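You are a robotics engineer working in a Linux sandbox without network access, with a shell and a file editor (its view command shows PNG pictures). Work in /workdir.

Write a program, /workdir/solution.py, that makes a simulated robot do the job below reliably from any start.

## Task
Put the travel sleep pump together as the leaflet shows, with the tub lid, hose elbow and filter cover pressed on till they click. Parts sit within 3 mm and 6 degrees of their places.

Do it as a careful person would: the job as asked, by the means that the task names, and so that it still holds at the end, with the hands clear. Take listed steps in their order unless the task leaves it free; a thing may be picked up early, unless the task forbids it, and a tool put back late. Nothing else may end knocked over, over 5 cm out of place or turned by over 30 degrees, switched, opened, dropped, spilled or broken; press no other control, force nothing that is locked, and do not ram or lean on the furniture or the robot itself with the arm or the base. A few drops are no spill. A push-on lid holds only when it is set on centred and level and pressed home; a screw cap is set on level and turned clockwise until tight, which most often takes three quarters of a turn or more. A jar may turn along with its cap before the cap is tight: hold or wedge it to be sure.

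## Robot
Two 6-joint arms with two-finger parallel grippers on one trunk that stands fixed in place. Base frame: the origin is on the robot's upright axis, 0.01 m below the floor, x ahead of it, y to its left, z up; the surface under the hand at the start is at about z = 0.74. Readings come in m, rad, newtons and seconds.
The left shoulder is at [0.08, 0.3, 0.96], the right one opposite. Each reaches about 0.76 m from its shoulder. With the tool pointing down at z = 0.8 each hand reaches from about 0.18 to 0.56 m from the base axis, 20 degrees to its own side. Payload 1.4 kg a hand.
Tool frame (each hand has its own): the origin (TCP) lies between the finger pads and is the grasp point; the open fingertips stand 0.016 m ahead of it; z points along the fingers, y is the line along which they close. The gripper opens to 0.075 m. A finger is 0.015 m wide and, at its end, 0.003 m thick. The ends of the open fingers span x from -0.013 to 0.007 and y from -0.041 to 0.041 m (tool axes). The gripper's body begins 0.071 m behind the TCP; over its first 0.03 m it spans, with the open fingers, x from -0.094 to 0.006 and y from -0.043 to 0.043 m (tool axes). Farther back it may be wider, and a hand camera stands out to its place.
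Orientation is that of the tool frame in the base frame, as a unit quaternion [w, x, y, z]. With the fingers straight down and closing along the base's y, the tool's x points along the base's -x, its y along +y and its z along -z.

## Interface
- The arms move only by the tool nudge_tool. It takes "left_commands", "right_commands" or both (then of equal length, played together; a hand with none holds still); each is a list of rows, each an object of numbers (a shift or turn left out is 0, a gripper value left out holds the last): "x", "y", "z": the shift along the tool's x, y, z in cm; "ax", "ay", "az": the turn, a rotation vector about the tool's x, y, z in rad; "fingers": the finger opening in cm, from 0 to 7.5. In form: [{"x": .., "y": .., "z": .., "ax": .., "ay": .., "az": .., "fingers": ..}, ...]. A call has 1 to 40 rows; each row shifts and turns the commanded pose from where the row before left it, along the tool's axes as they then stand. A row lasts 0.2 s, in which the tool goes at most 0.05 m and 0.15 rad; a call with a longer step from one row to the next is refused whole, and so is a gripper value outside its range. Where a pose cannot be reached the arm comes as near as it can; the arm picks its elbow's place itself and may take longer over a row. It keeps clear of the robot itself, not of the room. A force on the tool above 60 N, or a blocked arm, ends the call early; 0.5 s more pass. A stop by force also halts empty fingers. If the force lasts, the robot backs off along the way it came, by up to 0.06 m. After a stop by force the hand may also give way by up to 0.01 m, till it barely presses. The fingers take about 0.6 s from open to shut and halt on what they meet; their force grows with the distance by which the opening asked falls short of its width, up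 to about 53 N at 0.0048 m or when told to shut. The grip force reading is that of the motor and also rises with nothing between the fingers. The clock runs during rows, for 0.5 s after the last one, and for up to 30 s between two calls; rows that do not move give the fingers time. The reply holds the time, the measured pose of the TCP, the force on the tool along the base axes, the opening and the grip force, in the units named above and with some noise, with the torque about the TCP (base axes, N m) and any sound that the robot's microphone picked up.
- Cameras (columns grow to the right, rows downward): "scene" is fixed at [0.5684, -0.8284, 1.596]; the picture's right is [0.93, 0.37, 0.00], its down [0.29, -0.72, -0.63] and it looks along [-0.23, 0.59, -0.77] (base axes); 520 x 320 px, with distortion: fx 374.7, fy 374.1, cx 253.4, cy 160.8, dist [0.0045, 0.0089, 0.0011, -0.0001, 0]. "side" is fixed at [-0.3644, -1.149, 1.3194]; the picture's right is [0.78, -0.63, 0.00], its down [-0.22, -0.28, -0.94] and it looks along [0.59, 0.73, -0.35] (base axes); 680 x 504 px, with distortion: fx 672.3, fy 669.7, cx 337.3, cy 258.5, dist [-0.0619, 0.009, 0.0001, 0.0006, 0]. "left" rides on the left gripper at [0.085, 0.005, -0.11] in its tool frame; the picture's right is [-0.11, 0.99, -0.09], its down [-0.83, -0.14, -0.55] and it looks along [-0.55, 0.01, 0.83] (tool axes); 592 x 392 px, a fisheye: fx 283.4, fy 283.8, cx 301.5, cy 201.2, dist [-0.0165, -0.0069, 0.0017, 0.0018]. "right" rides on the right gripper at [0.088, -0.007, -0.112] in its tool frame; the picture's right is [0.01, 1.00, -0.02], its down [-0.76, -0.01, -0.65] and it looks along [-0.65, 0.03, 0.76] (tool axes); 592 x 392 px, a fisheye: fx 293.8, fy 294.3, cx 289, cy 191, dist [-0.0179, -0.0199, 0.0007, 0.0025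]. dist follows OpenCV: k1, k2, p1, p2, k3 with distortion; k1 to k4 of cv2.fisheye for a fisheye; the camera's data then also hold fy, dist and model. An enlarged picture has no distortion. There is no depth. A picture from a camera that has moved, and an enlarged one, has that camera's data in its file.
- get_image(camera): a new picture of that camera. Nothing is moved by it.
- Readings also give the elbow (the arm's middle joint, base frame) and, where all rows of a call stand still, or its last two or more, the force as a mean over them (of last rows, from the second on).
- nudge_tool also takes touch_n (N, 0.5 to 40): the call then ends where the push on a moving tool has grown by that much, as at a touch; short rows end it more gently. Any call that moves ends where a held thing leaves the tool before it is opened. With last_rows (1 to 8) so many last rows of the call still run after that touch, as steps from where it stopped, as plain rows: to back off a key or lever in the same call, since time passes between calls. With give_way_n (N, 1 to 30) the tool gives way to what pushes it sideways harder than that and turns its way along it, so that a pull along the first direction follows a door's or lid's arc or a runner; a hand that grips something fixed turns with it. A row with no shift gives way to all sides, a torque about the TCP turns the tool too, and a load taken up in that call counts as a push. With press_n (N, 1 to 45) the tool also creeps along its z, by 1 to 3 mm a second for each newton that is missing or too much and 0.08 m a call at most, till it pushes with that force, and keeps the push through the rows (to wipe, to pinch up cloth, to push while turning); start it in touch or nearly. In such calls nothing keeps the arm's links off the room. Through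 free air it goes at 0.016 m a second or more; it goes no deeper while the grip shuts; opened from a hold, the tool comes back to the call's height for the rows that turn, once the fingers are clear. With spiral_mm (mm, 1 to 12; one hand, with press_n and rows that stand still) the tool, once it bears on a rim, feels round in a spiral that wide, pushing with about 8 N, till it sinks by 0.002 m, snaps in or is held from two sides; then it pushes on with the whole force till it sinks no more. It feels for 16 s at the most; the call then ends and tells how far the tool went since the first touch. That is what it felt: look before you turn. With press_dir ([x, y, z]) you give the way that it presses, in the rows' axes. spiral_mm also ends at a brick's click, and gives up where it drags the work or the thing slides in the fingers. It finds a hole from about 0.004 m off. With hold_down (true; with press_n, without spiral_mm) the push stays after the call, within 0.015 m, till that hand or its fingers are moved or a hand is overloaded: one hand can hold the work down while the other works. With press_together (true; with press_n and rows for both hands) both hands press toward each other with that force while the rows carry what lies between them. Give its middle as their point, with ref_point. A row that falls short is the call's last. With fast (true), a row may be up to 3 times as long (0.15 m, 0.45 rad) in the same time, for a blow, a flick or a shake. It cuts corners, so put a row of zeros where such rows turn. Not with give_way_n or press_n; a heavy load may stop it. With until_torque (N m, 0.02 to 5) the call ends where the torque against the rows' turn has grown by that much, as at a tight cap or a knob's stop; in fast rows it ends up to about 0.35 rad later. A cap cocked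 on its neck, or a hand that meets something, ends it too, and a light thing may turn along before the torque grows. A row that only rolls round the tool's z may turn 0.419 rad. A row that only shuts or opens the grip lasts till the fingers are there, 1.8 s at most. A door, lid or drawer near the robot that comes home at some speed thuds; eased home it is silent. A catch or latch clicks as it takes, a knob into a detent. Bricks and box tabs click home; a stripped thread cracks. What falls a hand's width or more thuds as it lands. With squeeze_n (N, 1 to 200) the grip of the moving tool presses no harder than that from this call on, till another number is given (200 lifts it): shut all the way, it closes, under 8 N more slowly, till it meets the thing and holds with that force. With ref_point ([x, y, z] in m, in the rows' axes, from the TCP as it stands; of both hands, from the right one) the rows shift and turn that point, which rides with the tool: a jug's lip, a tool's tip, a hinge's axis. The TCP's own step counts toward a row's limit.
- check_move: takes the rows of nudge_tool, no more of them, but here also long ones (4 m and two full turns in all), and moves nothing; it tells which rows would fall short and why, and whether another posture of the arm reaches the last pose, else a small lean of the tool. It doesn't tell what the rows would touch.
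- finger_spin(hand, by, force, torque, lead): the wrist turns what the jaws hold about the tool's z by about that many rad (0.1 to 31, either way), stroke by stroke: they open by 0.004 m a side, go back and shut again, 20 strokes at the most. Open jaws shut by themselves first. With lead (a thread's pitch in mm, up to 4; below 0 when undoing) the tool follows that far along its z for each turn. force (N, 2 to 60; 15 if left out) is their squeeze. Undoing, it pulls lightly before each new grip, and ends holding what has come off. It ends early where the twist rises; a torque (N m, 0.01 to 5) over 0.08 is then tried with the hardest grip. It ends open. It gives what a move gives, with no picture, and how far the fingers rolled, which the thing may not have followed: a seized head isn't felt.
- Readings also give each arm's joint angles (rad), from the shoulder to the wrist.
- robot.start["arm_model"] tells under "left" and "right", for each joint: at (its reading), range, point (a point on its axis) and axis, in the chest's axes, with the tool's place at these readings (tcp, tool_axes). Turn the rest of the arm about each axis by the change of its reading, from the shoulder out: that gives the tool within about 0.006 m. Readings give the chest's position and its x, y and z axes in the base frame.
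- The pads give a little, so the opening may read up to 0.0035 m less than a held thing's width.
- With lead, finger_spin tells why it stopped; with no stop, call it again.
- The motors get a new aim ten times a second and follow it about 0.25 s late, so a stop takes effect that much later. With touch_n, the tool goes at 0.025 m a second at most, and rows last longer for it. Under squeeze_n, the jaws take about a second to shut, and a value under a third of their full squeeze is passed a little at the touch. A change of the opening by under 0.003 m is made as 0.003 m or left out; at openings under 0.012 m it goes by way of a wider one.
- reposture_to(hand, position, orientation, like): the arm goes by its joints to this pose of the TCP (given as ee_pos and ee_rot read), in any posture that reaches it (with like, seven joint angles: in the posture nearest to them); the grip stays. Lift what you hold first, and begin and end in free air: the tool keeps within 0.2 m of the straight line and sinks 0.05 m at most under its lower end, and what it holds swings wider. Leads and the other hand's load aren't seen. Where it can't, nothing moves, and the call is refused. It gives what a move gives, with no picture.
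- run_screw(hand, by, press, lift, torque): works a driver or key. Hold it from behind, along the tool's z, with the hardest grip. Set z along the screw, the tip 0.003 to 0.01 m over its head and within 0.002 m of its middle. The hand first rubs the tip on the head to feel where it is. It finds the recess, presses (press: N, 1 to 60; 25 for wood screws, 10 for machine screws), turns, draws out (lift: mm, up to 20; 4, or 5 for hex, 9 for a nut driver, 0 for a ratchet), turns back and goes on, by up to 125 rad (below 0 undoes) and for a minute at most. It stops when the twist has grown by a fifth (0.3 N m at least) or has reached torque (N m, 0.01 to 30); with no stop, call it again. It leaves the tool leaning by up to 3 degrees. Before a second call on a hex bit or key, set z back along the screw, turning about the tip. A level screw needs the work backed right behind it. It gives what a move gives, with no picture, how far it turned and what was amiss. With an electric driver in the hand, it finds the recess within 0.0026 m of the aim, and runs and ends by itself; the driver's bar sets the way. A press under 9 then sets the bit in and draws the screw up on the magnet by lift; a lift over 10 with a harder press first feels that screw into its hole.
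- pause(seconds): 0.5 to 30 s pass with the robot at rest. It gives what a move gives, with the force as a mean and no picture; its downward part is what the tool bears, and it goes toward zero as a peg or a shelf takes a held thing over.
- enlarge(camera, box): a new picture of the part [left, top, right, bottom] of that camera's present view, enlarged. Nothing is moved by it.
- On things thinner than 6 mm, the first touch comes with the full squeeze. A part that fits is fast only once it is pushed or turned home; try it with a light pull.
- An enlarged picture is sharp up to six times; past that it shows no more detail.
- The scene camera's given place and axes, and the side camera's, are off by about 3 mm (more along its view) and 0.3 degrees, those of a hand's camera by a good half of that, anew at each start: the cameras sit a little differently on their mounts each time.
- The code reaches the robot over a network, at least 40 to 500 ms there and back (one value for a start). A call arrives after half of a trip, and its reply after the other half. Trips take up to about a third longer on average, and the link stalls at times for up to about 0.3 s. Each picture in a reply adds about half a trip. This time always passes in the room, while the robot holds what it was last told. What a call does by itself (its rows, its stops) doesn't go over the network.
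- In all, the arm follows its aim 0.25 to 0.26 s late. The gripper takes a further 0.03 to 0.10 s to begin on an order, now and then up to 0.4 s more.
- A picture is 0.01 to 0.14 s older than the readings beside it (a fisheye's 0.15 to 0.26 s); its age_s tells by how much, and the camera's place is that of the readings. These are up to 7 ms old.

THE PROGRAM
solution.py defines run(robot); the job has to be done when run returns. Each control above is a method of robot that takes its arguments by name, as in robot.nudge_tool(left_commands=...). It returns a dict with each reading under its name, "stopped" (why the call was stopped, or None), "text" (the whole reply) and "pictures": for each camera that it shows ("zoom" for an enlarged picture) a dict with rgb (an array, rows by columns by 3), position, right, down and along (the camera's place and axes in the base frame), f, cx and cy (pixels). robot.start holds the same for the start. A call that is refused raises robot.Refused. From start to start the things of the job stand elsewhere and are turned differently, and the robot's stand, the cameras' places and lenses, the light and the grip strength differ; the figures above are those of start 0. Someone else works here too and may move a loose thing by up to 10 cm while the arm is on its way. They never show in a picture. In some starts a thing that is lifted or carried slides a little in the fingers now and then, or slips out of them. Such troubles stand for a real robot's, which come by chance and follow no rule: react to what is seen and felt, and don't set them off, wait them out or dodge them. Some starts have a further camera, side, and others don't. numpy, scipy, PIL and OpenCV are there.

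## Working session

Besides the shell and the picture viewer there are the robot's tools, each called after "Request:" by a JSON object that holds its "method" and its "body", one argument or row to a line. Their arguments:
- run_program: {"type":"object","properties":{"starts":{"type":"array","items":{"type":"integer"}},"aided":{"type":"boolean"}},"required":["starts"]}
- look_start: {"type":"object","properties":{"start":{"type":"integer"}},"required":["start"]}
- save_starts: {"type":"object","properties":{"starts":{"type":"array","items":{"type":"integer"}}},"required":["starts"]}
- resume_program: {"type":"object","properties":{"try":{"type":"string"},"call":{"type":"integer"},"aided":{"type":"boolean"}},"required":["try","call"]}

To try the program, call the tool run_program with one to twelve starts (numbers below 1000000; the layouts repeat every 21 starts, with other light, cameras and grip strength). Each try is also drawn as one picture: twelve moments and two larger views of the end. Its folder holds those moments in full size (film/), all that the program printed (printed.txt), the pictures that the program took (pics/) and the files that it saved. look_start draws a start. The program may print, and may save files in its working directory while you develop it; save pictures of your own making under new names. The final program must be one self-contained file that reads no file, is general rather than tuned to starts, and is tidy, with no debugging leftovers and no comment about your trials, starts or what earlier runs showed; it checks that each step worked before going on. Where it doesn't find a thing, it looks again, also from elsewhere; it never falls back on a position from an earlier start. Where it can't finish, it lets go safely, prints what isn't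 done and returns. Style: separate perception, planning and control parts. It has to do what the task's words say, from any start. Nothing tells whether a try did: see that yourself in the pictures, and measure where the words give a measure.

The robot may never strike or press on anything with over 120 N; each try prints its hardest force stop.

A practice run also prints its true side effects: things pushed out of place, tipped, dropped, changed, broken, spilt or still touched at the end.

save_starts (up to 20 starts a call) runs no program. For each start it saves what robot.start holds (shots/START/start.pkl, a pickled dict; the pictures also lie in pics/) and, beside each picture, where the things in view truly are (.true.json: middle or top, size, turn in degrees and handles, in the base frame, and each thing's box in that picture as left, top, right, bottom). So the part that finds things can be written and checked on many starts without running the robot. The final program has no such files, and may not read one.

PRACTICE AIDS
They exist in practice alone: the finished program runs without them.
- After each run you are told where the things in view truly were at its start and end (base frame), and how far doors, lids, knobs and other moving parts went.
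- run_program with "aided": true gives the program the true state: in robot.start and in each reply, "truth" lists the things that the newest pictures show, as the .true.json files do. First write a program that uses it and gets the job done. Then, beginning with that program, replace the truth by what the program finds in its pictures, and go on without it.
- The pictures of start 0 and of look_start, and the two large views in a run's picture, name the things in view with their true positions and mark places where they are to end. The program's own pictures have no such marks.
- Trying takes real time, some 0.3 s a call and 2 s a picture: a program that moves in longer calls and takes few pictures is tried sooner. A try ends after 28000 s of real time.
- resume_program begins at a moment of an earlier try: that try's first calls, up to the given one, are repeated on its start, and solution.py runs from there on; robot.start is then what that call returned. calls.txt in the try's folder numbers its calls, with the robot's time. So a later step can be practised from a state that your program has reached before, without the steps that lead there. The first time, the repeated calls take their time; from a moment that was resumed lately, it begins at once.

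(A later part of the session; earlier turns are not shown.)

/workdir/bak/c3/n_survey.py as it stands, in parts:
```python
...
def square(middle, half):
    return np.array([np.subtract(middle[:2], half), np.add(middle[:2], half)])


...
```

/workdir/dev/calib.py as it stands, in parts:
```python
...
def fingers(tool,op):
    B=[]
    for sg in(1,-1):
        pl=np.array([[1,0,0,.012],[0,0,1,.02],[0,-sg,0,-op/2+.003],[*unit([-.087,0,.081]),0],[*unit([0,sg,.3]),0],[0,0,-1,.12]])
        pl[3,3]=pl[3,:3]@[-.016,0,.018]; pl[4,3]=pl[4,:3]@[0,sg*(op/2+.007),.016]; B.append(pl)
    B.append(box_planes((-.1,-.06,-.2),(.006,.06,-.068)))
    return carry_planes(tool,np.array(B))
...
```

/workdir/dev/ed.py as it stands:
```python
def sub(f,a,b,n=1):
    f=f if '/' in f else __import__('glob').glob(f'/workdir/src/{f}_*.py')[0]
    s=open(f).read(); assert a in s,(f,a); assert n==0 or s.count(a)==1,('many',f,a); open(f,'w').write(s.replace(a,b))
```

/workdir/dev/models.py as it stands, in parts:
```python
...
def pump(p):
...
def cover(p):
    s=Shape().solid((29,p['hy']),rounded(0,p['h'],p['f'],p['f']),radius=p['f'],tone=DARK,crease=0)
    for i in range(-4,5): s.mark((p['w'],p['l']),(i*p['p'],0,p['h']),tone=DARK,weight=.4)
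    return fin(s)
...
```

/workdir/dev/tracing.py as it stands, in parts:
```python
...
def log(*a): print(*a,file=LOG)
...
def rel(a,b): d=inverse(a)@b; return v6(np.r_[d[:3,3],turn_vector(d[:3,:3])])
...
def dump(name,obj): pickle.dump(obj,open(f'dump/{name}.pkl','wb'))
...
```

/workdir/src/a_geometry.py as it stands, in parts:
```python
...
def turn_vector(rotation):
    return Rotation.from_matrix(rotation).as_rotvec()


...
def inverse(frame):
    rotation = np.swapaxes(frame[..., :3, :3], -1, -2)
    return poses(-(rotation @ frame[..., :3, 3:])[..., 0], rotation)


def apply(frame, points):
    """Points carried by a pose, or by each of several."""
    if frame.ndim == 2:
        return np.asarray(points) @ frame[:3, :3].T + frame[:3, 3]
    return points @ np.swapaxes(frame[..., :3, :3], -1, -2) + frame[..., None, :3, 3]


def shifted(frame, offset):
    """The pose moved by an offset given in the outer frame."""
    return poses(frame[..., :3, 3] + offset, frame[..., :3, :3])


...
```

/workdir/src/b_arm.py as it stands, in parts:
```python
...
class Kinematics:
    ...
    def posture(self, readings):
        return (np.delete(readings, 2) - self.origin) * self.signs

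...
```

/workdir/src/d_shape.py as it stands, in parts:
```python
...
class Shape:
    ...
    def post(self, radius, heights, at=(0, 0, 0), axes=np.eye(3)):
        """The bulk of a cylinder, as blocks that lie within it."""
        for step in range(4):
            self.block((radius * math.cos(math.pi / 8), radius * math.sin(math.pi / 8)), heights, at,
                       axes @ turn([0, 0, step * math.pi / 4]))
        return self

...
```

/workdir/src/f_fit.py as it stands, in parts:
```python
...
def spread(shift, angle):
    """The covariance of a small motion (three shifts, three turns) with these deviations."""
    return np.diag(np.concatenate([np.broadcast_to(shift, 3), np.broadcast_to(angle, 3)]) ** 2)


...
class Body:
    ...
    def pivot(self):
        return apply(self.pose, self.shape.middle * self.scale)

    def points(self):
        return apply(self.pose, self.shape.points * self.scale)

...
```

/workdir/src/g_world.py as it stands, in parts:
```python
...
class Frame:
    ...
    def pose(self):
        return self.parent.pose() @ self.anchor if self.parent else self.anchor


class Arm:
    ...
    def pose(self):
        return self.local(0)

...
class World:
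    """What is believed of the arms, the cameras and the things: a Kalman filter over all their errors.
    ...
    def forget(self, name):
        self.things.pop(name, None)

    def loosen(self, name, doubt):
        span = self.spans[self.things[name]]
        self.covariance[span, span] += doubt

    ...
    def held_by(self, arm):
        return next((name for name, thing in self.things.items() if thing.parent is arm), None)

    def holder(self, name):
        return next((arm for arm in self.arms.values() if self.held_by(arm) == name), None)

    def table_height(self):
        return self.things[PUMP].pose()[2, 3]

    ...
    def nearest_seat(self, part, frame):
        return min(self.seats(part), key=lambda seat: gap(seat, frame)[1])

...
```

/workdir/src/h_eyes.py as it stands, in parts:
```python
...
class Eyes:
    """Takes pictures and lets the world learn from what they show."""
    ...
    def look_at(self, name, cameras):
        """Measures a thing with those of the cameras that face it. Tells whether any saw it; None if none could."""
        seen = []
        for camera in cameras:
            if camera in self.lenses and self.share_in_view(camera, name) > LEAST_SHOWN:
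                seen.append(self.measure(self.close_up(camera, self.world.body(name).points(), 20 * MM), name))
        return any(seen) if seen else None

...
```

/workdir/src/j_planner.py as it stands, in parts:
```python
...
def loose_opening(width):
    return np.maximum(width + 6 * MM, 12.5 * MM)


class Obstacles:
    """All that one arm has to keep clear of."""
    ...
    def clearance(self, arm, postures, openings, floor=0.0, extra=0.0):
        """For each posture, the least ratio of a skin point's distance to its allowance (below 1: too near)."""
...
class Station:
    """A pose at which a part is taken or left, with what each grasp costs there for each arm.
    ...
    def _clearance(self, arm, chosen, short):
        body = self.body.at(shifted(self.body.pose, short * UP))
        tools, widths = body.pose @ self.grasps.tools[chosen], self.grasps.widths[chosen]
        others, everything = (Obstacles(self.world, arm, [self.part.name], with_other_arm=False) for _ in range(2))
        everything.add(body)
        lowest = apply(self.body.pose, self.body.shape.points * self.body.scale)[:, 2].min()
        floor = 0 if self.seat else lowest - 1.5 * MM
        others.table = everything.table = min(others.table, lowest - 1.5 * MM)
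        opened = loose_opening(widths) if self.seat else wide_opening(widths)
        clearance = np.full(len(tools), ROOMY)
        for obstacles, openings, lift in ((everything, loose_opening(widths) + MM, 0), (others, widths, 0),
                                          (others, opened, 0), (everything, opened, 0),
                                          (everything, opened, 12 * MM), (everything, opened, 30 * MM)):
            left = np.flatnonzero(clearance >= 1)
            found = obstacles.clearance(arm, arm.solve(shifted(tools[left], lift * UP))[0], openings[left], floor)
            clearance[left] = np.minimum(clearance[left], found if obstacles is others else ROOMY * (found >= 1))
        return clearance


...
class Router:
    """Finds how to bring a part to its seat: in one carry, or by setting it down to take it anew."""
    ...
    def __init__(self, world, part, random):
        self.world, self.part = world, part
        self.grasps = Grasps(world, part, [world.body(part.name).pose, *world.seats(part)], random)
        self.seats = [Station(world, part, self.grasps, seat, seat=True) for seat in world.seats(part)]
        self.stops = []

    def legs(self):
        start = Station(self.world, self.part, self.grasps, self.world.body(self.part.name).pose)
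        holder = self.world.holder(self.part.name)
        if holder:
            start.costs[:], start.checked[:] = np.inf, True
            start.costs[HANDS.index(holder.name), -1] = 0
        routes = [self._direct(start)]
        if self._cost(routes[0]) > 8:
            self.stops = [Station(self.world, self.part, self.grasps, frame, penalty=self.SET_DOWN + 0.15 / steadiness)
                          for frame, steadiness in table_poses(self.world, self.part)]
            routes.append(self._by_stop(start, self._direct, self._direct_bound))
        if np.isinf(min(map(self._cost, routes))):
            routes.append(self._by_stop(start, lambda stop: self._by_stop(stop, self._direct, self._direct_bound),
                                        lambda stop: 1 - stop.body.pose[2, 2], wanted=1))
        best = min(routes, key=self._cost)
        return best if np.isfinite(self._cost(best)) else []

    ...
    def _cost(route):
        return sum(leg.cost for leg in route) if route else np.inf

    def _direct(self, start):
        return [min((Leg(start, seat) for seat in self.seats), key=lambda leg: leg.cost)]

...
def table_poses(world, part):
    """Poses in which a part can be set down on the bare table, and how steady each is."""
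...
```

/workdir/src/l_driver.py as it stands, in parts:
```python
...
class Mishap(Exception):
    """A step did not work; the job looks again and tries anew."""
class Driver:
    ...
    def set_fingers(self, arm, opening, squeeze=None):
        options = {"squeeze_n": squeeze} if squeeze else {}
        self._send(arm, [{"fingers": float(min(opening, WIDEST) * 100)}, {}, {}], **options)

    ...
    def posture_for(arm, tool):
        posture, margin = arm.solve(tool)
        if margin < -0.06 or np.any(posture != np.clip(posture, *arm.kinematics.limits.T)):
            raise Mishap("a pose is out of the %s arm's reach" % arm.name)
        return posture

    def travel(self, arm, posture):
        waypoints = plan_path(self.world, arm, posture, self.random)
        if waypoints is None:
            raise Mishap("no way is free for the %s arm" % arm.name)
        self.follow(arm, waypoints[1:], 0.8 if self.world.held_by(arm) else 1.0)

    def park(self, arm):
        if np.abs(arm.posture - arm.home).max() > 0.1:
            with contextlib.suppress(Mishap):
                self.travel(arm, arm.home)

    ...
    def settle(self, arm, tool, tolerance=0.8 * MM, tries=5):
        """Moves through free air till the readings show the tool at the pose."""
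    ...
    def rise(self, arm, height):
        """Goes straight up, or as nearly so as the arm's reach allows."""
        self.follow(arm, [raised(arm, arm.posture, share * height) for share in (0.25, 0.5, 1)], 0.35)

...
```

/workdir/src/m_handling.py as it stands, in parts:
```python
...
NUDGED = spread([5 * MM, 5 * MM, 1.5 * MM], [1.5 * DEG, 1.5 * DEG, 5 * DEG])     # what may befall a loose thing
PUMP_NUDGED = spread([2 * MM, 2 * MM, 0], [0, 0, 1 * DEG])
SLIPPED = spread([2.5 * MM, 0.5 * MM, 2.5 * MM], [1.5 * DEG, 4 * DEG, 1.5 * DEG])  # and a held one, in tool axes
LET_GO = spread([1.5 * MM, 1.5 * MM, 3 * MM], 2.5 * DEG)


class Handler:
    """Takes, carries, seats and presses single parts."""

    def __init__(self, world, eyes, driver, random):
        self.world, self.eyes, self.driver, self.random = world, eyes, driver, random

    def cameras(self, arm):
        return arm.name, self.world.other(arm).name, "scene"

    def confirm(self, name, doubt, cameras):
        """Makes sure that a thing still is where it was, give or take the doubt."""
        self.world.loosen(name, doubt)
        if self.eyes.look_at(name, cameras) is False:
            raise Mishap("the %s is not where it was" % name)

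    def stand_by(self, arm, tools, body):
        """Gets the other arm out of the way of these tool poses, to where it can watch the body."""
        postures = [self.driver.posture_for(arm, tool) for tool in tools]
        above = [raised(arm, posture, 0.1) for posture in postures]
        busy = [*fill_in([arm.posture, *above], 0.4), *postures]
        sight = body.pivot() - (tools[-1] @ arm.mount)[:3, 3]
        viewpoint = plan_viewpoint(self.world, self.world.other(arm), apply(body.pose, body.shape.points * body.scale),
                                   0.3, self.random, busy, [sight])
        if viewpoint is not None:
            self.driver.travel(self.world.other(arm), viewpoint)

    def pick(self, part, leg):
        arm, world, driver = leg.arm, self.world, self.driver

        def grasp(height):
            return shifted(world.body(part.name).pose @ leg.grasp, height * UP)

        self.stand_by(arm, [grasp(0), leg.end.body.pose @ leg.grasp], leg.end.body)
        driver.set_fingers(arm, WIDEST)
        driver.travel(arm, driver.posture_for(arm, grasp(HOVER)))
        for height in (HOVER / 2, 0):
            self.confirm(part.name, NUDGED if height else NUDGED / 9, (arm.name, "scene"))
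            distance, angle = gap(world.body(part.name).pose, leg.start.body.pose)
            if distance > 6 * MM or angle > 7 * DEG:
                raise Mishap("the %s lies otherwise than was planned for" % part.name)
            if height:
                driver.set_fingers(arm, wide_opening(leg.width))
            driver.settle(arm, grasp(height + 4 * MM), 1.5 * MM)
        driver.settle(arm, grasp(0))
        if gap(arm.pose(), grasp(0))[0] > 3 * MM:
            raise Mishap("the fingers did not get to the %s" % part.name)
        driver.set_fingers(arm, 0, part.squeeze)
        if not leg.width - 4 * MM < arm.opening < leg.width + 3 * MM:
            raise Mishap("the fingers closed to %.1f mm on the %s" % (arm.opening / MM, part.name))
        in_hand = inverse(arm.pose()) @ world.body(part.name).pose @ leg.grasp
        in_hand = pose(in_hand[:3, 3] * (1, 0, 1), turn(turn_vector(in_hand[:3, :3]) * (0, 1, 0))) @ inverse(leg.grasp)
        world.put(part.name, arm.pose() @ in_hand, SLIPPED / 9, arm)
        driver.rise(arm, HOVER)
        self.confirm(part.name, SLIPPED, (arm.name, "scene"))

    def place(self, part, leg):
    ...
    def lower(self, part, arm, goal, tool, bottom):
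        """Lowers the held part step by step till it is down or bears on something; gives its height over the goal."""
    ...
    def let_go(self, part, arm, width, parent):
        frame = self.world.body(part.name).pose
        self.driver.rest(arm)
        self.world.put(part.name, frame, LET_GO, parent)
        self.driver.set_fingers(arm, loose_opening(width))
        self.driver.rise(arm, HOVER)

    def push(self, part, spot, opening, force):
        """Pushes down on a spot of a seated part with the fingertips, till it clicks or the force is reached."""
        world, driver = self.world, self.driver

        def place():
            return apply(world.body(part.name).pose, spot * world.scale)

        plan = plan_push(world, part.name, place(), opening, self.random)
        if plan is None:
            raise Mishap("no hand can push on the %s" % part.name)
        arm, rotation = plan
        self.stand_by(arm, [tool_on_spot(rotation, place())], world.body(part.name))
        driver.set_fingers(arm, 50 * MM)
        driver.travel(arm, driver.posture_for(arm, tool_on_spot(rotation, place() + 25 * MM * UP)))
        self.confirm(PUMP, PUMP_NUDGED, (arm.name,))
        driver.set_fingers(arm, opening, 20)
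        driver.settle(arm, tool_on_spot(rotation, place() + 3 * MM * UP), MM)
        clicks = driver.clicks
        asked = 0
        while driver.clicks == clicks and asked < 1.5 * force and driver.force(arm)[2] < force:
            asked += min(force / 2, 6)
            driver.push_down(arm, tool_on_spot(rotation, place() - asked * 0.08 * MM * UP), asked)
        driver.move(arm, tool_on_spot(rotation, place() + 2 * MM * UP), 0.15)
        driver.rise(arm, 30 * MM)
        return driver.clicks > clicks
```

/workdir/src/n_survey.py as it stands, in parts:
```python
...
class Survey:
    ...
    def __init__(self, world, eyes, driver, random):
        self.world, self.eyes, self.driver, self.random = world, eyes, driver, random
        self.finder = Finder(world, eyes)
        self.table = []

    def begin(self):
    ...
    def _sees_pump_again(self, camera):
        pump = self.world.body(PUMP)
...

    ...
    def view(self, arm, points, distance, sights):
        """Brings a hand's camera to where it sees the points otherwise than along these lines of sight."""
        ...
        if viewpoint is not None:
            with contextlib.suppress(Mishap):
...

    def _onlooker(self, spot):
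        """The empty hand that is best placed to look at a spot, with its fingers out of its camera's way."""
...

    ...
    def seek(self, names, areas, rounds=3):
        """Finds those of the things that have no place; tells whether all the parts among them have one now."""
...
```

```bash
cd /workdir && cat dev/ed.py dev/tracing.py dev/run_survey.py dev/seeded.py dev/seed.py dev/plan2.py dev/plan3.py dev/viz.py dev/mont.py; cat solution.py; ls runs | tail -20; df -h /workdir | tail -1
```

```text
def sub(f,a,b,n=1):
    f=f if '/' in f else __import__('glob').glob(f'/workdir/src/{f}_*.py')[0]
    s=open(f).read(); assert a in s,(f,a); assert n==0 or s.count(a)==1,('many',f,a); open(f,'w').write(s.replace(a,b))
"""dev-only tracing: logs fits and calls, saves overlays"""
import sys,os; sys.path[:0]=['/workdir/src','/workdir/dev']
import h_eyes,l_driver
from n_survey import *
import i_search,time,pickle,copy
from viz import draw
np.set_printoptions(precision=1,suppress=True,linewidth=200)
LOG=open('trace.txt','w',buffering=1); os.makedirs('ov',exist_ok=True); N=[0,0]; LAST={}
def log(*a): print(*a,file=LOG)
def v6(v): return '[%.1f %.1f %.1f|%.1f %.1f %.1f]'%(*(v[:3]*1e3),*(v[3:]/DEG))
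def rel(a,b): d=inverse(a)@b; return v6(np.r_[d[:3,3],turn_vector(d[:3,:3])])
_l=Eyes._learn
def _learn(self,fit,*a): LAST['fit']=fit; LAST['doubt']=a[0]; return _l(self,fit,*a)
Eyes._learn=_learn
_m=Eyes.measure
def measure(self,picture,name,*a,**k):
    cam=self.world.cameras[picture.camera].pose(); bl=self.blocks(name)
    b=self.world.body(name); ok=_m(self,picture,name,*a,**k); f=LAST['fit']; N[0]+=1
    if not ok or f.support<.65 or name=='water tub': dump(f'f{N[0]}',(pack(picture),name,b.scale,b.pose,bl,LAST['doubt'],f.support))
    log(f'  fit{N[0]} {picture.camera} {name} sup {f.support:.2f} shown {f.shown:.2f} {v6(f.vector)}', '' if ok else 'REJECT')
    keep=picture.pose; picture.pose=cam
    cv2.imwrite(f'ov/{N[0]}.jpg',draw(picture,[f.body],bl,300,f'{N[0]} {picture.camera} {f.support:.2f}')); picture.pose=keep
    return ok
Eyes.measure=measure
_s=Driver._note
def _note(self,r):
        _s(self,r); f=sys._getframe(1); arm=f.f_locals['arm']; who=[]
        while f and len(who)<2:
            if f.f_code.co_name not in('follow','move','_send'): who.append(f.f_code.co_name)
            f=f.f_back
        t=arm.read_tool(r); w=self.world; held=w.held_by(arm); extra=''
        if held and PUMP in w.things:
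            p=next(p for p in PARTS if p.name==held); B=w.body(held).pose; S=w.nearest_seat(p,B)
            if gap(S,B)[0]<.1: extra='seat'+rel(S,B)
        snd=[l for l in r['text'].split('\n') if not l.startswith(('left_','right_','chest','clock')) and 'joints allow' not in l]
        log(f"t{r['clock']:.0f} {arm.name[0]} {'<'.join(who)} z{(arm.pose()[2,3]-(w.table_height() if PUMP in w.things else 0))*1e3:.1f}",'e(%.0f %.0f %.0f)'%tuple((t[:3,3]-self.aims[arm][:3,3])*1e3),'F(%.0f %.0f %.0f)'%tuple(self.force(arm)),f"o{arm.opening*1e3:.1f}",extra,*snd)
Driver._note=_note

os.makedirs('dump',exist_ok=True)
def pack(pic):
    p=copy.copy(pic); p.rgb=cv2.imencode('.png',pic.rgb)[1]; return p
def dump(name,obj): pickle.dump(obj,open(f'dump/{name}.pkl','wb'))
_c=Finder._claims
def _claims(self,name,views,any_face,blocks):
    t=time.process_time(); C=_c(self,name,views,any_face,blocks); L=sorted(C,key=lambda c:-sum(c.votes))
    L=L[:1]+[c for c in L[1:] if not alike(c.body,L[0].body)][:1]
    log(f'  search {name} {len(views)} views {"ANY" if any_face else ""} {time.process_time()-t:.1f}s',*[f'{(np.array(c.votes)*100).round().astype(int)} at {(c.body.pivot()*1e3).round().astype(int)}' for c in L])
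    return C
Finder._claims=_claims
_f=Finder.find
def find(self,names,views,*a,**k):
    ok=_f(self,names,views,*a,**k)
    if not ok and not k: N[1]+=1; log('  MISS',names,N[1]); dump(f's{N[1]}',(self.world,names,[[(pack(p),ar) for p,ar in v.shots] for v in views]))
    return ok
Finder.find=find
from tracing import *
from seed import truthd,SC,boards
def compare(w,s):
    T=truthd(s); out=[]; off=np.array([0,0,w.body(PUMP).pivot()[2]-T[PUMP]['centre'][2]])
    for n in [PUMP]+[p.name for p in PARTS]:
        if n not in w.things: out.append(f'MISSING {n}'); continue
        b=w.body(n); d=np.linalg.norm(b.pivot()-off-T[n]['centre'])*1e3; tilt=math.acos(np.clip(b.pose[2,2],-1,1))/DEG; dy=wrap(2*(heading_of(b.pose)-T[n]['yaw']*DEG))/2/DEG*(T[n]['tilt']<45)
        if d>7 or abs(tilt-T[n]['tilt'])>2.5 or abs(dy)>2.5: out.append(f'{n} d{d:.0f} tilt{tilt:.0f}/{T[n]["tilt"]} yaw{dy:.0f}')
    for t in boards(s):
        n='tub board' if t['size'][2]/SC[s%21]>.02 else 'filter board'
        if n not in w.things: out.append(f'MISSING {n}'); continue
        b=w.body(n); d=np.linalg.norm(b.pivot()[:2]-t['centre'][:2])*1e3; dy=wrap(heading_of(b.pose)-t['yaw']*DEG)/DEG
        if d>7 or abs(dy)>2: out.append(f'{n} d{d:.0f} yaw{dy:.0f}')
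    if LEAFLET not in w.things: out.append('no leaflet')
    return 'scale %+.3f'%(w.scale-SC[s%21]),sorted(set(out))
def run(robot):
    s=int(os.getcwd().split('start')[-1].split('_')[0])
    rnd=np.random.default_rng(0); w=World(robot.start); e=Eyes(robot,w); d=Driver(robot,w,rnd)
    try: Survey(w,e,d,rnd).begin()
    finally: dump('world',w)
    print(*compare(w,s),'cpu %.0f'%time.process_time())
from tracing import *
from seed import truthd,candidates,put_boards,SC
import traceback
def setup(robot):
    t0={t['name']:t for t in robot.start['truth']}; c=np.array(t0['travel sleep pump']['centre'])
    s=min(range(21),key=lambda s:np.linalg.norm(truthd(s)[PUMP]['centre']-c)); T=truthd(s); T.update(t0)
    rnd=np.random.default_rng(0); w=World(robot.start); e=Eyes(robot,w); d=Driver(robot,w,rnd); H=Handler(w,e,d,rnd)
    for h in HANDS: log('fingers',e.find_own_fingers(h),rel(w.arms[h].mount,w.cameras[h].anchor))
    w.scale=SC[s]; w.covariance[0,0]=.01**2
    w.put(PUMP,candidates(PUMP,T[PUMP],w.scale)[0],spread([.002,.002,.002],[1e-3,1e-3,.02])); put_boards(w,s)
    for p in PARTS: w.put(p.name,candidates(p.name,T[p.name],w.scale)[0],spread(.002,.03+T[p.name]['tilt']%45*DEG))
    e.look_at(PUMP,['scene','side'])
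    P=apply(w.body(PUMP).pose,SHAPES[PUMP].points)
    for h in HANDS:
        a=w.arms[h]; un=[]; home=a.posture
        for i in range(3):
            d.travel(a,plan_viewpoint(w,a,P,.3,rnd,unlike=un)); e.look_at(PUMP,[h]); un.append(P.mean(0)-w.cameras[h].pose()[:3,3])
        for n in T:
            if n in w.things and T[n]['tilt']>45 and (T[n]['centre'][1]>0)==(h=='left'):
                Q=apply(w.body(n).pose,SHAPES[n].points); d.travel(a,plan_viewpoint(w,a,Q,.22,rnd)); pic=e.close_up(h,Q,.025); pic.pose=w.cameras[h].pose()
                fs=[Fit([(pic,Body(SHAPES[n],w.scale,c),e.blocks(n))],spread([.005,.005,.002],[.05,.05,.1])) for c in candidates(n,T[n],w.scale)]
                f=max(fs,key=lambda f:f.support); log(n,[round(f.support,2) for f in fs]); w.put(n,f.body.pose,spread(.003,.05)); e.measure(pic,n)
        d.travel(a,home); log(h,'errors',a.errors*1e3)
    log('scale',w.scale,SC[s])
    return w,e,d,H,rnd
def run(robot,names=None):
    w,e,d,H,rnd=setup(robot)
    def say(*a): print(*a); log('##',*a)
    def state(p,arm):
        w.loosen(p.name,LET_GO); w.loosen(PUMP,PUMP_NUDGED); e.look_at(PUMP,H.cameras(arm)); ok=e.look_at(p.name,H.cameras(arm)); B=w.body(p.name).pose; say('  seat error',p.name,ok,rel(w.nearest_seat(p,B),B))
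    for p in PARTS:
        if names and not any(n in p.name for n in names): continue
        for attempt in range(4):
            try:
                legs=Router(w,p,rnd).legs()
                if not legs: say('no route',p.name); break
                l=legs[0]; say(p.name,len(legs),l.arm.name,'w%.1f short %.1f cost %.1f'%(l.width*1e3,l.short*1e3,l.cost),'tcp',l.grasp[:3,3]*1e3,'z',l.grasp[:3,2]*10)
                H.pick(p,l); H.place(p,l)
                if l.end.seat:
                    state(p,l.arm)
                    if p.clicks: say('click',H.push(p,*p.pushes[0],45)); d.set_fingers(l.arm,.07); state(p,l.arm)
                    break
                H.confirm(p.name,LET_GO,H.cameras(l.arm))
            except Mishap as m:
                say('MISHAP',m)
                if w.held_by(l.arm): H.let_go(p,l.arm,l.width,None); break
                d.set_fingers(l.arm,wide_opening(l.width)); d.rise(l.arm,.04)
import sys,pickle,time; sys.path[:0]=['/workdir/src','/workdir/dev']
from j_planner import *
from truthlib import truth
import json,glob
np.set_printoptions(precision=3,suppress=True,linewidth=200)
SC=[1.0349,.9852,.9803,1.0143,.9443,.9889,.9549,.9258,1.015,.9454,.9247,.9247,.9658,1.005,1.0503,.9306,1.031,.9258,1.049,.9399,.9961]
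def boards(s):
    B={}
    for k in(s%21,s%21+21):
      for f in glob.glob(f'/workdir/shots/{k}/pics/*.true.json'):
        for t in json.load(open(f))['things']:
            if t['name']=='parts board': B[tuple(t['centre'])]=t
    return list(B.values())
def candidates(name,t,sc):
    sh=SHAPES[name]; Z=turns(2,t['yaw']*DEG)
    if t['tilt']<45: Rs=[Z]
    else: Rs=[turns(2,(t['yaw']+a)*DEG)@r for r,h,st in next(p for p in PARTS if p.name==name).rests if abs(r[2,2])<.5 and st>.12 for a in range(0,360,90)]
    return [pose(t['centre']-R@sh.middle*sc,R) for R in Rs]
def truthd(s):
    T=truth(s); T[PUMP]=T.pop('travel sleep pump'); return T
def put_boards(w,s):
    for b in boards(s): w.put('tub board' if b['size'][2]/SC[s%21]>.02 else 'filter board',level_pose((*b['centre'][:2],b['foot_top_z'][0]),b['yaw']*DEG),spread(.002,[.001,.001,.02]))
from seed import *
from k_paths import *
import resource
def tilt(T): return math.degrees(math.acos(min(1,-T[2,2])))*(1 if T[2,0]<0 else -1)
def world(s): 
    w=pickle.load(open(sorted(glob.glob(f'/workdir/runs/*_start{s}/dump/world.pkl'))[-1],'rb'))
    for a in w.arms.values(): a.bulk=Bulk(a.mount)
    return w
if __name__=='__main__':
  for s in map(int,sys.argv[2:]):
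    w=world(s); out=[]
    for p in PARTS:
      if sys.argv[1]=='all' or any(k in p.name for k in sys.argv[1].split(',')):
        t0=time.time(); L=Router(w,p,np.random.default_rng(0)).legs()
        if len(L)!=1 or L[0].cost>5 or sys.argv[1]!='all': out.append(p.name.replace(' filter','').split()[-1][:4]+' '+'+'.join(f'{l.arm.name[0].upper()}{l.width*1e3:.0f}({tilt(l.start.body.pose@l.grasp):.0f},{tilt(l.end.body.pose@l.grasp):.0f}){l.cost:.1f}' for l in L)+' %.0fs'%(time.time()-t0))
      w.put(p.name,w.seats(p)[0],spread(.001,.01),w.things[PUMP])
    print(s,'|'.join(out),resource.getrusage(0).ru_maxrss//1024,flush=True)
from plan2 import *
import collections,cProfile,pstats
for arg in sys.argv[1:]:
    s,k=arg.split(':'); w=world(int(s))
    for p in PARTS:
        if k in p.name: break
        w.put(p.name,w.seats(p)[0],spread(.001,.01),w.things[PUMP])
    R=Router(w,p,np.random.default_rng(0)); B=w.body(p.name).pose; print(arg,len(R.grasps.tools),'y',B[:3,1],'z',B[:3,2],'h',w.body(p.name).pivot()[2]-w.table_height())
    for nm,st in [('start',Station(w,p,R.grasps,B))]+[('seat',x) for x in R.seats]:
        h,g=np.nonzero(np.isfinite(st.costs)); n0=len(g); i=np.random.permutation(n0)[:1500]; h,g=h[i],g[i]
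        for j in range(0,len(g),100): st.check(h[j:j+100],g[j:j+100])
        ok=np.isfinite(st.costs[h,g]); c=collections.Counter((HANDS[a][0],round(R.grasps.widths[b]*1e3),int(round(tilt(st.body.pose@R.grasps.tools[b]),-1))) for a,b in zip(h[ok],g[ok]))
        print(' ',nm,n0,'ok %.2f'%ok.mean(),' '.join(f'{a}{b}/{t}:{n}' for (a,b,t),n in sorted(c.items())) if nm=='start' else '')
    cProfile.run('R.legs()','/tmp/p'); pstats.Stats('/tmp/p').sort_stats('cumtime').print_stats('src',13)
import sys; sys.path.insert(0,'/workdir/src')
from f_fit import *
from mont import mont
NB=np.zeros((0,6,4))
def draw(pic,bodies,blocks=NB,n=900,txt=None,gamma=.7):
    im=np.ascontiguousarray((255*(pic.rgb[...,::-1]/255.)**gamma).astype(np.uint8))
    for b,col in zip(bodies,itertools.cycle([(0,0,255),(0,255,0),(255,0,255),(0,255,255),(255,128,0)])):
        c=Contour(pic,b,np.vstack([blocks]+[o.blocks() for o in bodies if o is not b]),n)
        for p in c.pixels: cv2.circle(im,(int(p[0]*16),int(p[1]*16)),10,col,-1,cv2.LINE_AA,4)
    if txt: cv2.putText(im,txt,(5,22),0,.7,(0,255,255),2)
    return im
import sys,cv2,numpy as np
def mont(ims,cols,out=None,scale=1):
    ims=[cv2.imread(i) if isinstance(i,str) else i for i in ims]
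    h=max(i.shape[0] for i in ims);w=max(i.shape[1] for i in ims)
    ims=[cv2.copyMakeBorder(i,0,h-i.shape[0],0,w-i.shape[1],cv2.BORDER_CONSTANT) for i in ims]
    while len(ims)%cols: ims.append(ims[0]*0)
    m=np.vstack([np.hstack(ims[i:i+cols]) for i in range(0,len(ims),cols)])
    if scale!=1:m=cv2.resize(m,None,fx=scale,fy=scale,interpolation=cv2.INTER_CUBIC if scale>1 else cv2.INTER_AREA)
    if out: cv2.imwrite(out,m)
    return m
if __name__=='__main__':
    mont(sys.argv[4:],int(sys.argv[2]),sys.argv[1],float(sys.argv[3]))
import sys; sys.path[:0]=['/workdir/src','/workdir/dev']
from run_survey import run
021_start20
021_start23
021_start24
021_start27
021_start28
021_start29
021_start30
021_start31
021_start33
021_start35
021_start37
021_start38
022_start23
022_start24
022_start28
022_start29
022_start30
022_start31
022_start35
022_start38
/dev/vda        252G  4.3G   77G   6% /
```

View /workdir/start0/pics/000_scene.png

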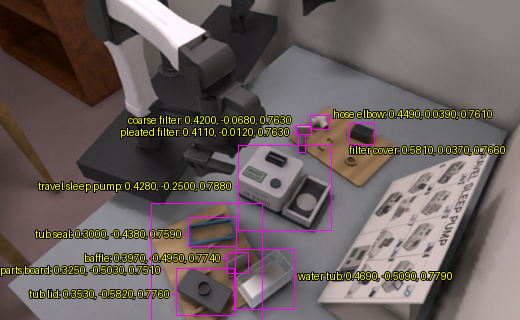

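```bash
cd /workdir && mkdir -p bak/c4 && cp src/*.py bak/c4/ && cat > src/o_job.py <<'EOF'
from n_survey import *  # build: drop

MOST_STEPS = 14         # for one part
MOST_PUSHES = 4


class Job:
    """Puts the parts on in the leaflet's order, and sees that each is home before it takes the next."""

    def __init__(self, robot):
        self.robot, self.random = robot, np.random.default_rng(0)
        self.world = World(robot.start)
        self.eyes = Eyes(robot, self.world)
        self.driver = Driver(robot, self.world, self.random)
        self.survey, self.handler = (kind(self.world, self.eyes, self.driver, self.random) for kind in (Survey, Handler))
        self.undone = list(PARTS)
        self.pushes = 0

    def run(self):
        self.survey.begin()
        while self.undone:
            self._fit(self.undone[0])
            self.undone.pop(0)

    def _fit(self, part):
        self.driver.clicks = self.pushes = 0
        trouble = None
        for _ in range(MOST_STEPS):
            try:
                if trouble:
                    self._recover(part, trouble)
                trouble = None
                if self._step(part):
                    return
            except (Mishap, self.robot.Refused) as mishap:
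                trouble = mishap
        raise Mishap(trouble or "the %s does not go home" % part.name)

    def _step(self, part):
        """Does the next thing that the part needs; tells whether it is home."""
        world = self.world
        if part.name not in world.things and not self.survey.seek([part.name], self.survey.table):
            raise Mishap("the %s is nowhere to be seen" % part.name)
        if world.things[part.name].parent is world.things[PUMP]:
            self.handler.inspect(part)
            seat = world.nearest_seat(part, world.body(part.name).pose)
            misfit = Misfit(world.body(part.name), seat)
            if misfit.is_slight() and (self.driver.clicks or not part.clicks):
                world.put(part.name, seat, spread(0.5 * MM, 0.5 * DEG), world.things[PUMP])
                return True
            if misfit.yields_to_a_push(part) and self.pushes < MOST_PUSHES:
                self._push(part)
                return False
        self.pushes = 0
        self._carry(part)
        return False

    def _push(self, part):
        body = self.world.body(part.name)
        spot, opening = max(part.pushes, key=lambda push: apply(body.pose, push[0])[2])
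        self.pushes += 1
        self.handler.push(part, spot, opening, min(40 + 6 * self.pushes, 52) if part.clicks else 6 + 3 * self.pushes)

    def _carry(self, part):
        """Brings the part one station nearer to its seat."""
        legs = Router(self.world, part, self.random).legs()
        if not legs:
            raise Lost(part.name, "no hand can bring the %s to its seat")
        if not self.world.holder(part.name):
            self.handler.pick(part, legs[0])
        self.handler.place(part, legs[0])

    def _recover(self, part, trouble):
        """Backs the hands off, and looks for what was lost."""
        world = self.world
        lost = trouble.name if isinstance(trouble, Lost) else None
        for arm in world.arms.values():
            if world.held_by(arm) and not self.handler.still_holds(arm):
                world.put(part.name, world.body(part.name).pose, NUDGED)
                lost = part.name
            self.handler.back_off(arm)
        if lost == PUMP:
            self.survey.find_pump_again()
        elif lost and world.holder(lost):
            self.handler.put_back(part)
        elif lost:
            self.survey.find_again(part)

    def withdraw(self):
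        """Sets down what is still held, and takes both hands away."""
        for part in self.undone:
            if self.world.holder(part.name):
                with contextlib.suppress(Mishap, self.robot.Refused):
                    self.handler.put_back(part)
        for arm in [*self.world.arms.values()] * 2 if PUMP in self.world.things else []:
            with contextlib.suppress(Mishap, self.robot.Refused):
                self.handler.back_off(arm)
                self.driver.park(arm)


def run(robot):
    job = Job(robot)
    try:
        job.run()
    except (Mishap, robot.Refused) as mishap:
        print("Stopped, since %s. Not done: %s." % (mishap, ", ".join(part.name for part in job.undone)))
    else:
        print("The pump is put together.")
    finally:
        job.withdraw()
EOF
python - <<'EOF'
import sys; sys.path.insert(0,'/workdir/dev')
from ed import sub
sub('l','''class Driver:
''','''class Lost(Mishap):
    """A thing has to be looked for anew."""

    def __init__(self, name, reason="the %s is not where it was"):
        super().__init__(reason % name)
        self.name = name


class Driver:
''')
sub('m','''            raise Mishap("the %s is not where it was" % name)
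''','''            raise Lost(name)
''')
EOF
grep -n "stopped" -r runs/01[0-7]*/trace.txt | head -20; ls runs | head -80 | tr '\n' ' '
```

```text
runs/014_start2/trace.txt:42:t74 r _send n2 z95.1 err[0. 0. 0.] 0.0° F[2 4 6] o2.7 seat[-1.8 3.5 29.7|0.6 0.6 -0.3] stopped in row 2 (right hand): the held thing left the tool; the commanded pose is now the measured one
runs/014_start2/trace.txt:43:## MISHAP stopped in row 2 (right hand): the held thing left the tool; the commanded pose is now the measured one
runs/016_start2/trace.txt:311:t436 l push_down<push z100.7 e(2 -11 30) F(-8 -5 14) o41.0  stops so far: 1, the hardest at 60 N stopped in row 2 (left hand): the force on the tool passed its limit at 60 N (the readings are from after the stop); the commanded pose is now the measured one
runs/016_start2/trace.txt:314:## MISHAP stopped in row 2 (left hand): the force on the tool passed its limit at 60 N (the readings are from after the stop); the commanded pose is now the measured one
003_start5 004_start1000 005_start0 006_start0 006_start19 007_start19 008_start10 008_start12 008_start3 009_start105 009_start106 009_start107 009_start108 009_start110 009_start111 009_start113 009_start116 010_start0 011_start0 012_start0 013_start2 014_start2 015_start2 015_start3 016_start10 016_start2 016_start3 016_start5 017_start0 017_start1 017_start15 017_start9 018_start21 018_start22 018_start23 018_start24 018_start25 018_start26 018_start27 018_start28 018_start29 018_start30 018_start31 018_start32 019_start24 019_start33 019_start34 019_start35 019_start36 019_start37 019_start38 019_start39 019_start40 019_start41 020_start21 020_start22 020_start25 020_start26 020_start30 020_start32 020_start36 020_start38 021_start20 021_start23 021_start24 021_start27 021_start28 021_start29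 021_start30 021_start31 021_start33 021_start35 021_start37 021_start38 022_start23 022_start24 022_start28 022_start29 022_start30 022_start31 
```

```bash
cd /workdir && python - <<'EOF'
import sys; sys.path.insert(0,'/workdir/dev')
from ed import sub
sub('m','''class Handler:
''','''class Misfit:
    """How a part sits against its seat."""

    def __init__(self, body, seat):
        offset = body.pivot() - body.at(seat).pivot()
        angles = turn_vector(body.pose[:3, :3] @ seat[:3, :3].T)
        self.aside, self.height = np.linalg.norm(offset[:2]), offset[2]
        self.tilt, self.twist = np.linalg.norm(angles[:2]), abs(angles[2])

    def is_slight(self, clicked):
        distance, angle = (3 * MM, 6 * DEG) if clicked else (2 * MM, 4 * DEG)
        return math.hypot(self.aside, self.height) < distance and math.hypot(self.tilt, self.twist) < angle

    def yields_to_a_push(self, part):
        return self.aside < 3 * MM and self.tilt < 8 * DEG and self.twist < 4 * DEG and self.height < part.lead + MM


class Handler:
''')
sub('m','''    def stand_by(self''','''    def inspect(self, part):
        """Measures how a part sits on the pump."""
        cameras = *HANDS, "scene"
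        for arm in self.world.arms.values():
            if arm.opening < WIDEST - 5 * MM and Obstacles(self.world, arm).clearance(arm, arm.posture[None], WIDEST) > 2:
                self.driver.set_fingers(arm, WIDEST)
        self.confirm(PUMP, PUMP_NUDGED, cameras)
        if not self.eyes.look_at(part.name, HANDS):
            raise Lost(part.name)
        self.eyes.look_at(part.name, ["scene"])

    def stand_by(self''')
sub('m','''        if not leg.width - 4 * MM < arm.opening < leg.width + 3 * MM:
            raise Mishap("the fingers closed to %.1f mm on the %s" % (arm.opening / MM, part.name))
''','''        if not max(leg.width - 4 * MM, SHUT) < arm.opening < leg.width + 3 * MM:
            driver.set_fingers(arm, loose_opening(max(arm.opening, leg.width)))
            raise Mishap("the fingers did not close squarely on the %s" % part.name)
''')
sub('m','''LET_GO = spread(''','''SHUT = 1.2 * MM     # fingers that close farther hold nothing
LET_GO = spread(''')
sub('m','''    def push(self''','''    def still_holds(self, arm):
        self.driver.set_fingers(arm, 0)
        return arm.opening > SHUT

    def back_off(self, arm):
        """Lifts a hand that is down among the things."""
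        room = self.world.table_height() + 0.17 - arm.pose()[2, 3]
        if room > 0:
            self.driver.rise(arm, max(room, 20 * MM))

    def put_back(self, part):
        """Sets the held part down on the bare table by feel, however it may sit in the fingers."""
        world, arm = self.world, self.world.holder(part.name)
        leg = Router(world, part, self.random).set_down()
        goal = leg.end.body.pose if leg else self.taken_from

        def tool(height):
            return shifted(goal, height * UP) @ inverse(world.things[part.name].anchor)

        self.driver.travel(arm, self.driver.posture_for(arm, tool(HOVER)))
        self.driver.settle(arm, tool(25 * MM), 1.5 * MM)
        self.lower(part, arm, goal, tool, -8 * MM)
        self.let_go(part, arm, arm.opening, None)

    def push(self''')
sub('m','''        in_hand = inverse(arm.pose()) @ world.body(part.name).pose @ leg.grasp
''','''        self.taken_from = world.body(part.name).pose
        in_hand = inverse(arm.pose()) @ self.taken_from @ leg.grasp
''')
sub('m','''        self.world, self.eyes, self.driver, self.random = world, eyes, driver, random
''','''        self.world, self.eyes, self.driver, self.random = world, eyes, driver, random
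        self.taken_from = None
''')
sub('o','misfit.is_slight() and','misfit.is_slight(self.driver.clicks) and')
sub('o','''        elif lost and world.holder(lost):
            self.handler.put_back(part)
        elif lost:
            self.survey.find_again(part)
''','''        elif lost and not self.survey.sees_from_elsewhere(lost):
            if world.holder(lost):
                self.handler.put_back(part)
            self.survey.find_again(lost)
''')
open('/workdir/src/n_survey.py','a').write('''
    def sees_from_elsewhere(self, name):
        """Looks from other sides for a thing near its place; tells whether two of these looks showed it."""
        world = self.world
        arm, seen = self._onlooker(world.body(name).pivot()), 0
        sights = [world.body(name).pivot() - world.cameras[arm.name].pose()[:3, 3]]
        world.loosen(name, spread(3 * MM, 5 * DEG))
        while seen < 2 and len(sights) < 3 + seen:
            self.view(arm, world.body(name).points(), 0.24, sights)
            seen += bool(self.eyes.look_at(name, [arm.name]))
        return seen == 2

    def find_again(self, name):
        area = square(self.world.body(name).pivot(), 0.16)
        self.world.forget(name)
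        for arm in self.world.arms.values():
            self.driver.park(arm)
        self.seek([name], [area], rounds=2)

    def find_pump_again(self):
        arm, sights = self._onlooker(self.world.body(PUMP).pivot()), []
        seen = self._sees_pump_again("scene")
        while seen < 2 and len(sights) < 4:
            self.view(arm, self.world.body(PUMP).points(), 0.4, sights)
            seen += self._sees_pump_again(arm.name)
        if not seen:
            raise Lost(PUMP)
''')
sub('j','''    def legs(self):
        start = Station(self.world, self.part, self.grasps, self.world.body(self.part.name).pose)
        holder = self.world.holder(self.part.name)
        if holder:
            start.costs[:], start.checked[:] = np.inf, True
            start.costs[HANDS.index(holder.name), -1] = 0
        routes = [self._direct(start)]
        if self._cost(routes[0]) > 8:
            self.stops = [Station(self.world, self.part, self.grasps, frame, penalty=self.SET_DOWN + 0.15 / steadiness)
                          for frame, steadiness in table_poses(self.world, self.part)]
            routes''','''    @functools.cached_property
    def stops(self):
        return [Station(self.world, self.part, self.grasps, frame, penalty=self.SET_DOWN + 0.15 / steadiness)
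                for frame, steadiness in table_poses(self.world, self.part)]

    def set_down(self):
        """The best carry to the bare table, or None."""
        legs = (Leg(self.start, stop) for stop in self.stops)
        return min((leg for leg in legs if np.isfinite(leg.cost)), key=lambda leg: leg.cost, default=None)

    def legs(self):
        start = self.start
        routes = [self._direct(start)]
        if self._cost(routes[0]) > 8:
            routes''')
sub('j','''        self.stops = []
''','''        self.start = Station(world, part, self.grasps, world.body(part.name).pose)
        if world.holder(part.name):
            self.start.costs[:], self.start.checked[:] = np.inf, True
            self.start.costs[HANDS.index(world.holder(part.name).name), -1] = 0
''')
sub('j','''            left = np.flatnonzero(clearance >= 1)
''','''            left = np.flatnonzero(clearance >= 1)
            if not len(left):
                break
''')
EOF
cat > dev/run_job.py <<'EOF'
from tracing import *
import o_job,traceback,resource
from o_job import *
EV=[]
def say(*a): s=' '.join(map(str,a)); log('##',s); EV.append(s)
def short(n): return n.replace(' filter','').split()[-1][:4]
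def tilt(T): return math.degrees(math.acos(min(1,-T[2,2])))*(1 if T[2,0]<0 else -1)
def wrapm(cls,name,pre=None,post=None):
    f=getattr(cls,name)
    def g(self,*a,**k):
        if pre: pre(self,*a,**k)
        r=f(self,*a,**k)
        if post: post(self,r,*a,**k)
        return r
    setattr(cls,name,g)
J=[None]; CALLS=[0]
def pre_step(self,part):
    J[0]=self; d=self.driver
    dump(f'state{CALLS[0]}',dict(world=self.world,aims={a.name:t for a,t in d.aims.items()},clicks=d.clicks,undone=len(self.undone),table=self.survey.table,casts=self.eyes.casts,lenses=self.eyes.lenses if not os.path.exists('dump/world.pkl') else None))
    if not os.path.exists('dump/world.pkl'): dump('world',self.world); dump('lenses',self.eyes.lenses)
    log(f'== step {part.name} call {CALLS[0]} cpu {time.process_time():.0f}')
wrapm(Job,'_step',pre_step,lambda s,r,p: r and log('## HOME',p.name))
wrapm(Job,'_recover',lambda s,p,t: say('!',f'[{CALLS[0]}]',str(t)[:110]))
def post_legs(self,L):
    s=short(self.part.name)+' '+'+'.join(f'{l.arm.name[0].upper()}{l.width*1e3:.0f}({tilt(l.start.body.pose@l.grasp):.0f},{tilt(l.end.body.pose@l.grasp):.0f}){l.cost:.1f}' for l in L)
    log('## route',s,*([ 'short %.1f'%(L[0].short*1e3),'tcp',L[0].grasp[:3,3]*1e3] if L else []))
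    if len(L)!=1: EV.append(f'{short(self.part.name)}x{len(L)}')
wrapm(Router,'legs',None,post_legs)
wrapm(Misfit,'__init__',None,lambda s,r,b,seat: log('## misfit',rel(seat,b.pose)))
wrapm(Handler,'push',None,lambda s,r,p,*a: (log if r else say)('push',short(p.name),r))
class Counting:
    def __init__(s,r): s._r=r; s.start=r.start; s.Refused=r.Refused
    def __getattr__(s,n):
        f=getattr(s._r,n)
        def g(**k): CALLS[0]+=1; return f(**k)
        return g
def run(robot):
    try: o_job.run(Counting(robot))
    except Exception: print(traceback.format_exc()[-900:])
    print('; '.join(EV)); print('cpu %.0f mem %d calls %d'%(time.process_time(),resource.getrusage(0).ru_maxrss//1024,CALLS[0]))
EOF
cat > dev/build.py <<'EOF'
import glob,re
doc=open('/workdir/src/header.txt').read()
parts=[''.join(l for l in open(f) if 'build: drop' not in l).strip('\n') for f in sorted(glob.glob('/workdir/src/[a-z]_*.py'))]
open('/workdir/solution.py','w').write(doc+'\n'+'\n\n\n'.join(parts)+'\n')
EOF
cat > src/header.txt <<'EOF'
"""Puts the travel sleep pump together: tub, baffle, seal, lid, hose elbow, both filters and their cover.

The file has five parts: geometry, models of the robot and the things, perception, planning and control.
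Perception lays the models onto the edges in the pictures, and a Kalman filter learns from that both where
the things are and how far the arms' readings are off. Planning picks grasps, viewpoints and paths. Control
carries them out, and looks, feels and listens whether each step has worked.
"""
EOF
echo "import sys; sys.path[:0]=['/workdir/src','/workdir/dev']
from run_job import run" > dev/stub.py; cp dev/stub.py solution.py; cd /tmp && mkdir -p t && cd t && python -c "
import sys; sys.path[:0]=['/workdir/src','/workdir/dev']
import run_job"; head -5 /workdir/runs/022_start23/calls.txt
```

```text
1 0.2 s enlarge
2 0.6 s enlarge
3 1.0 s enlarge
4 2.4 s enlarge
5 3.1 s enlarge
```

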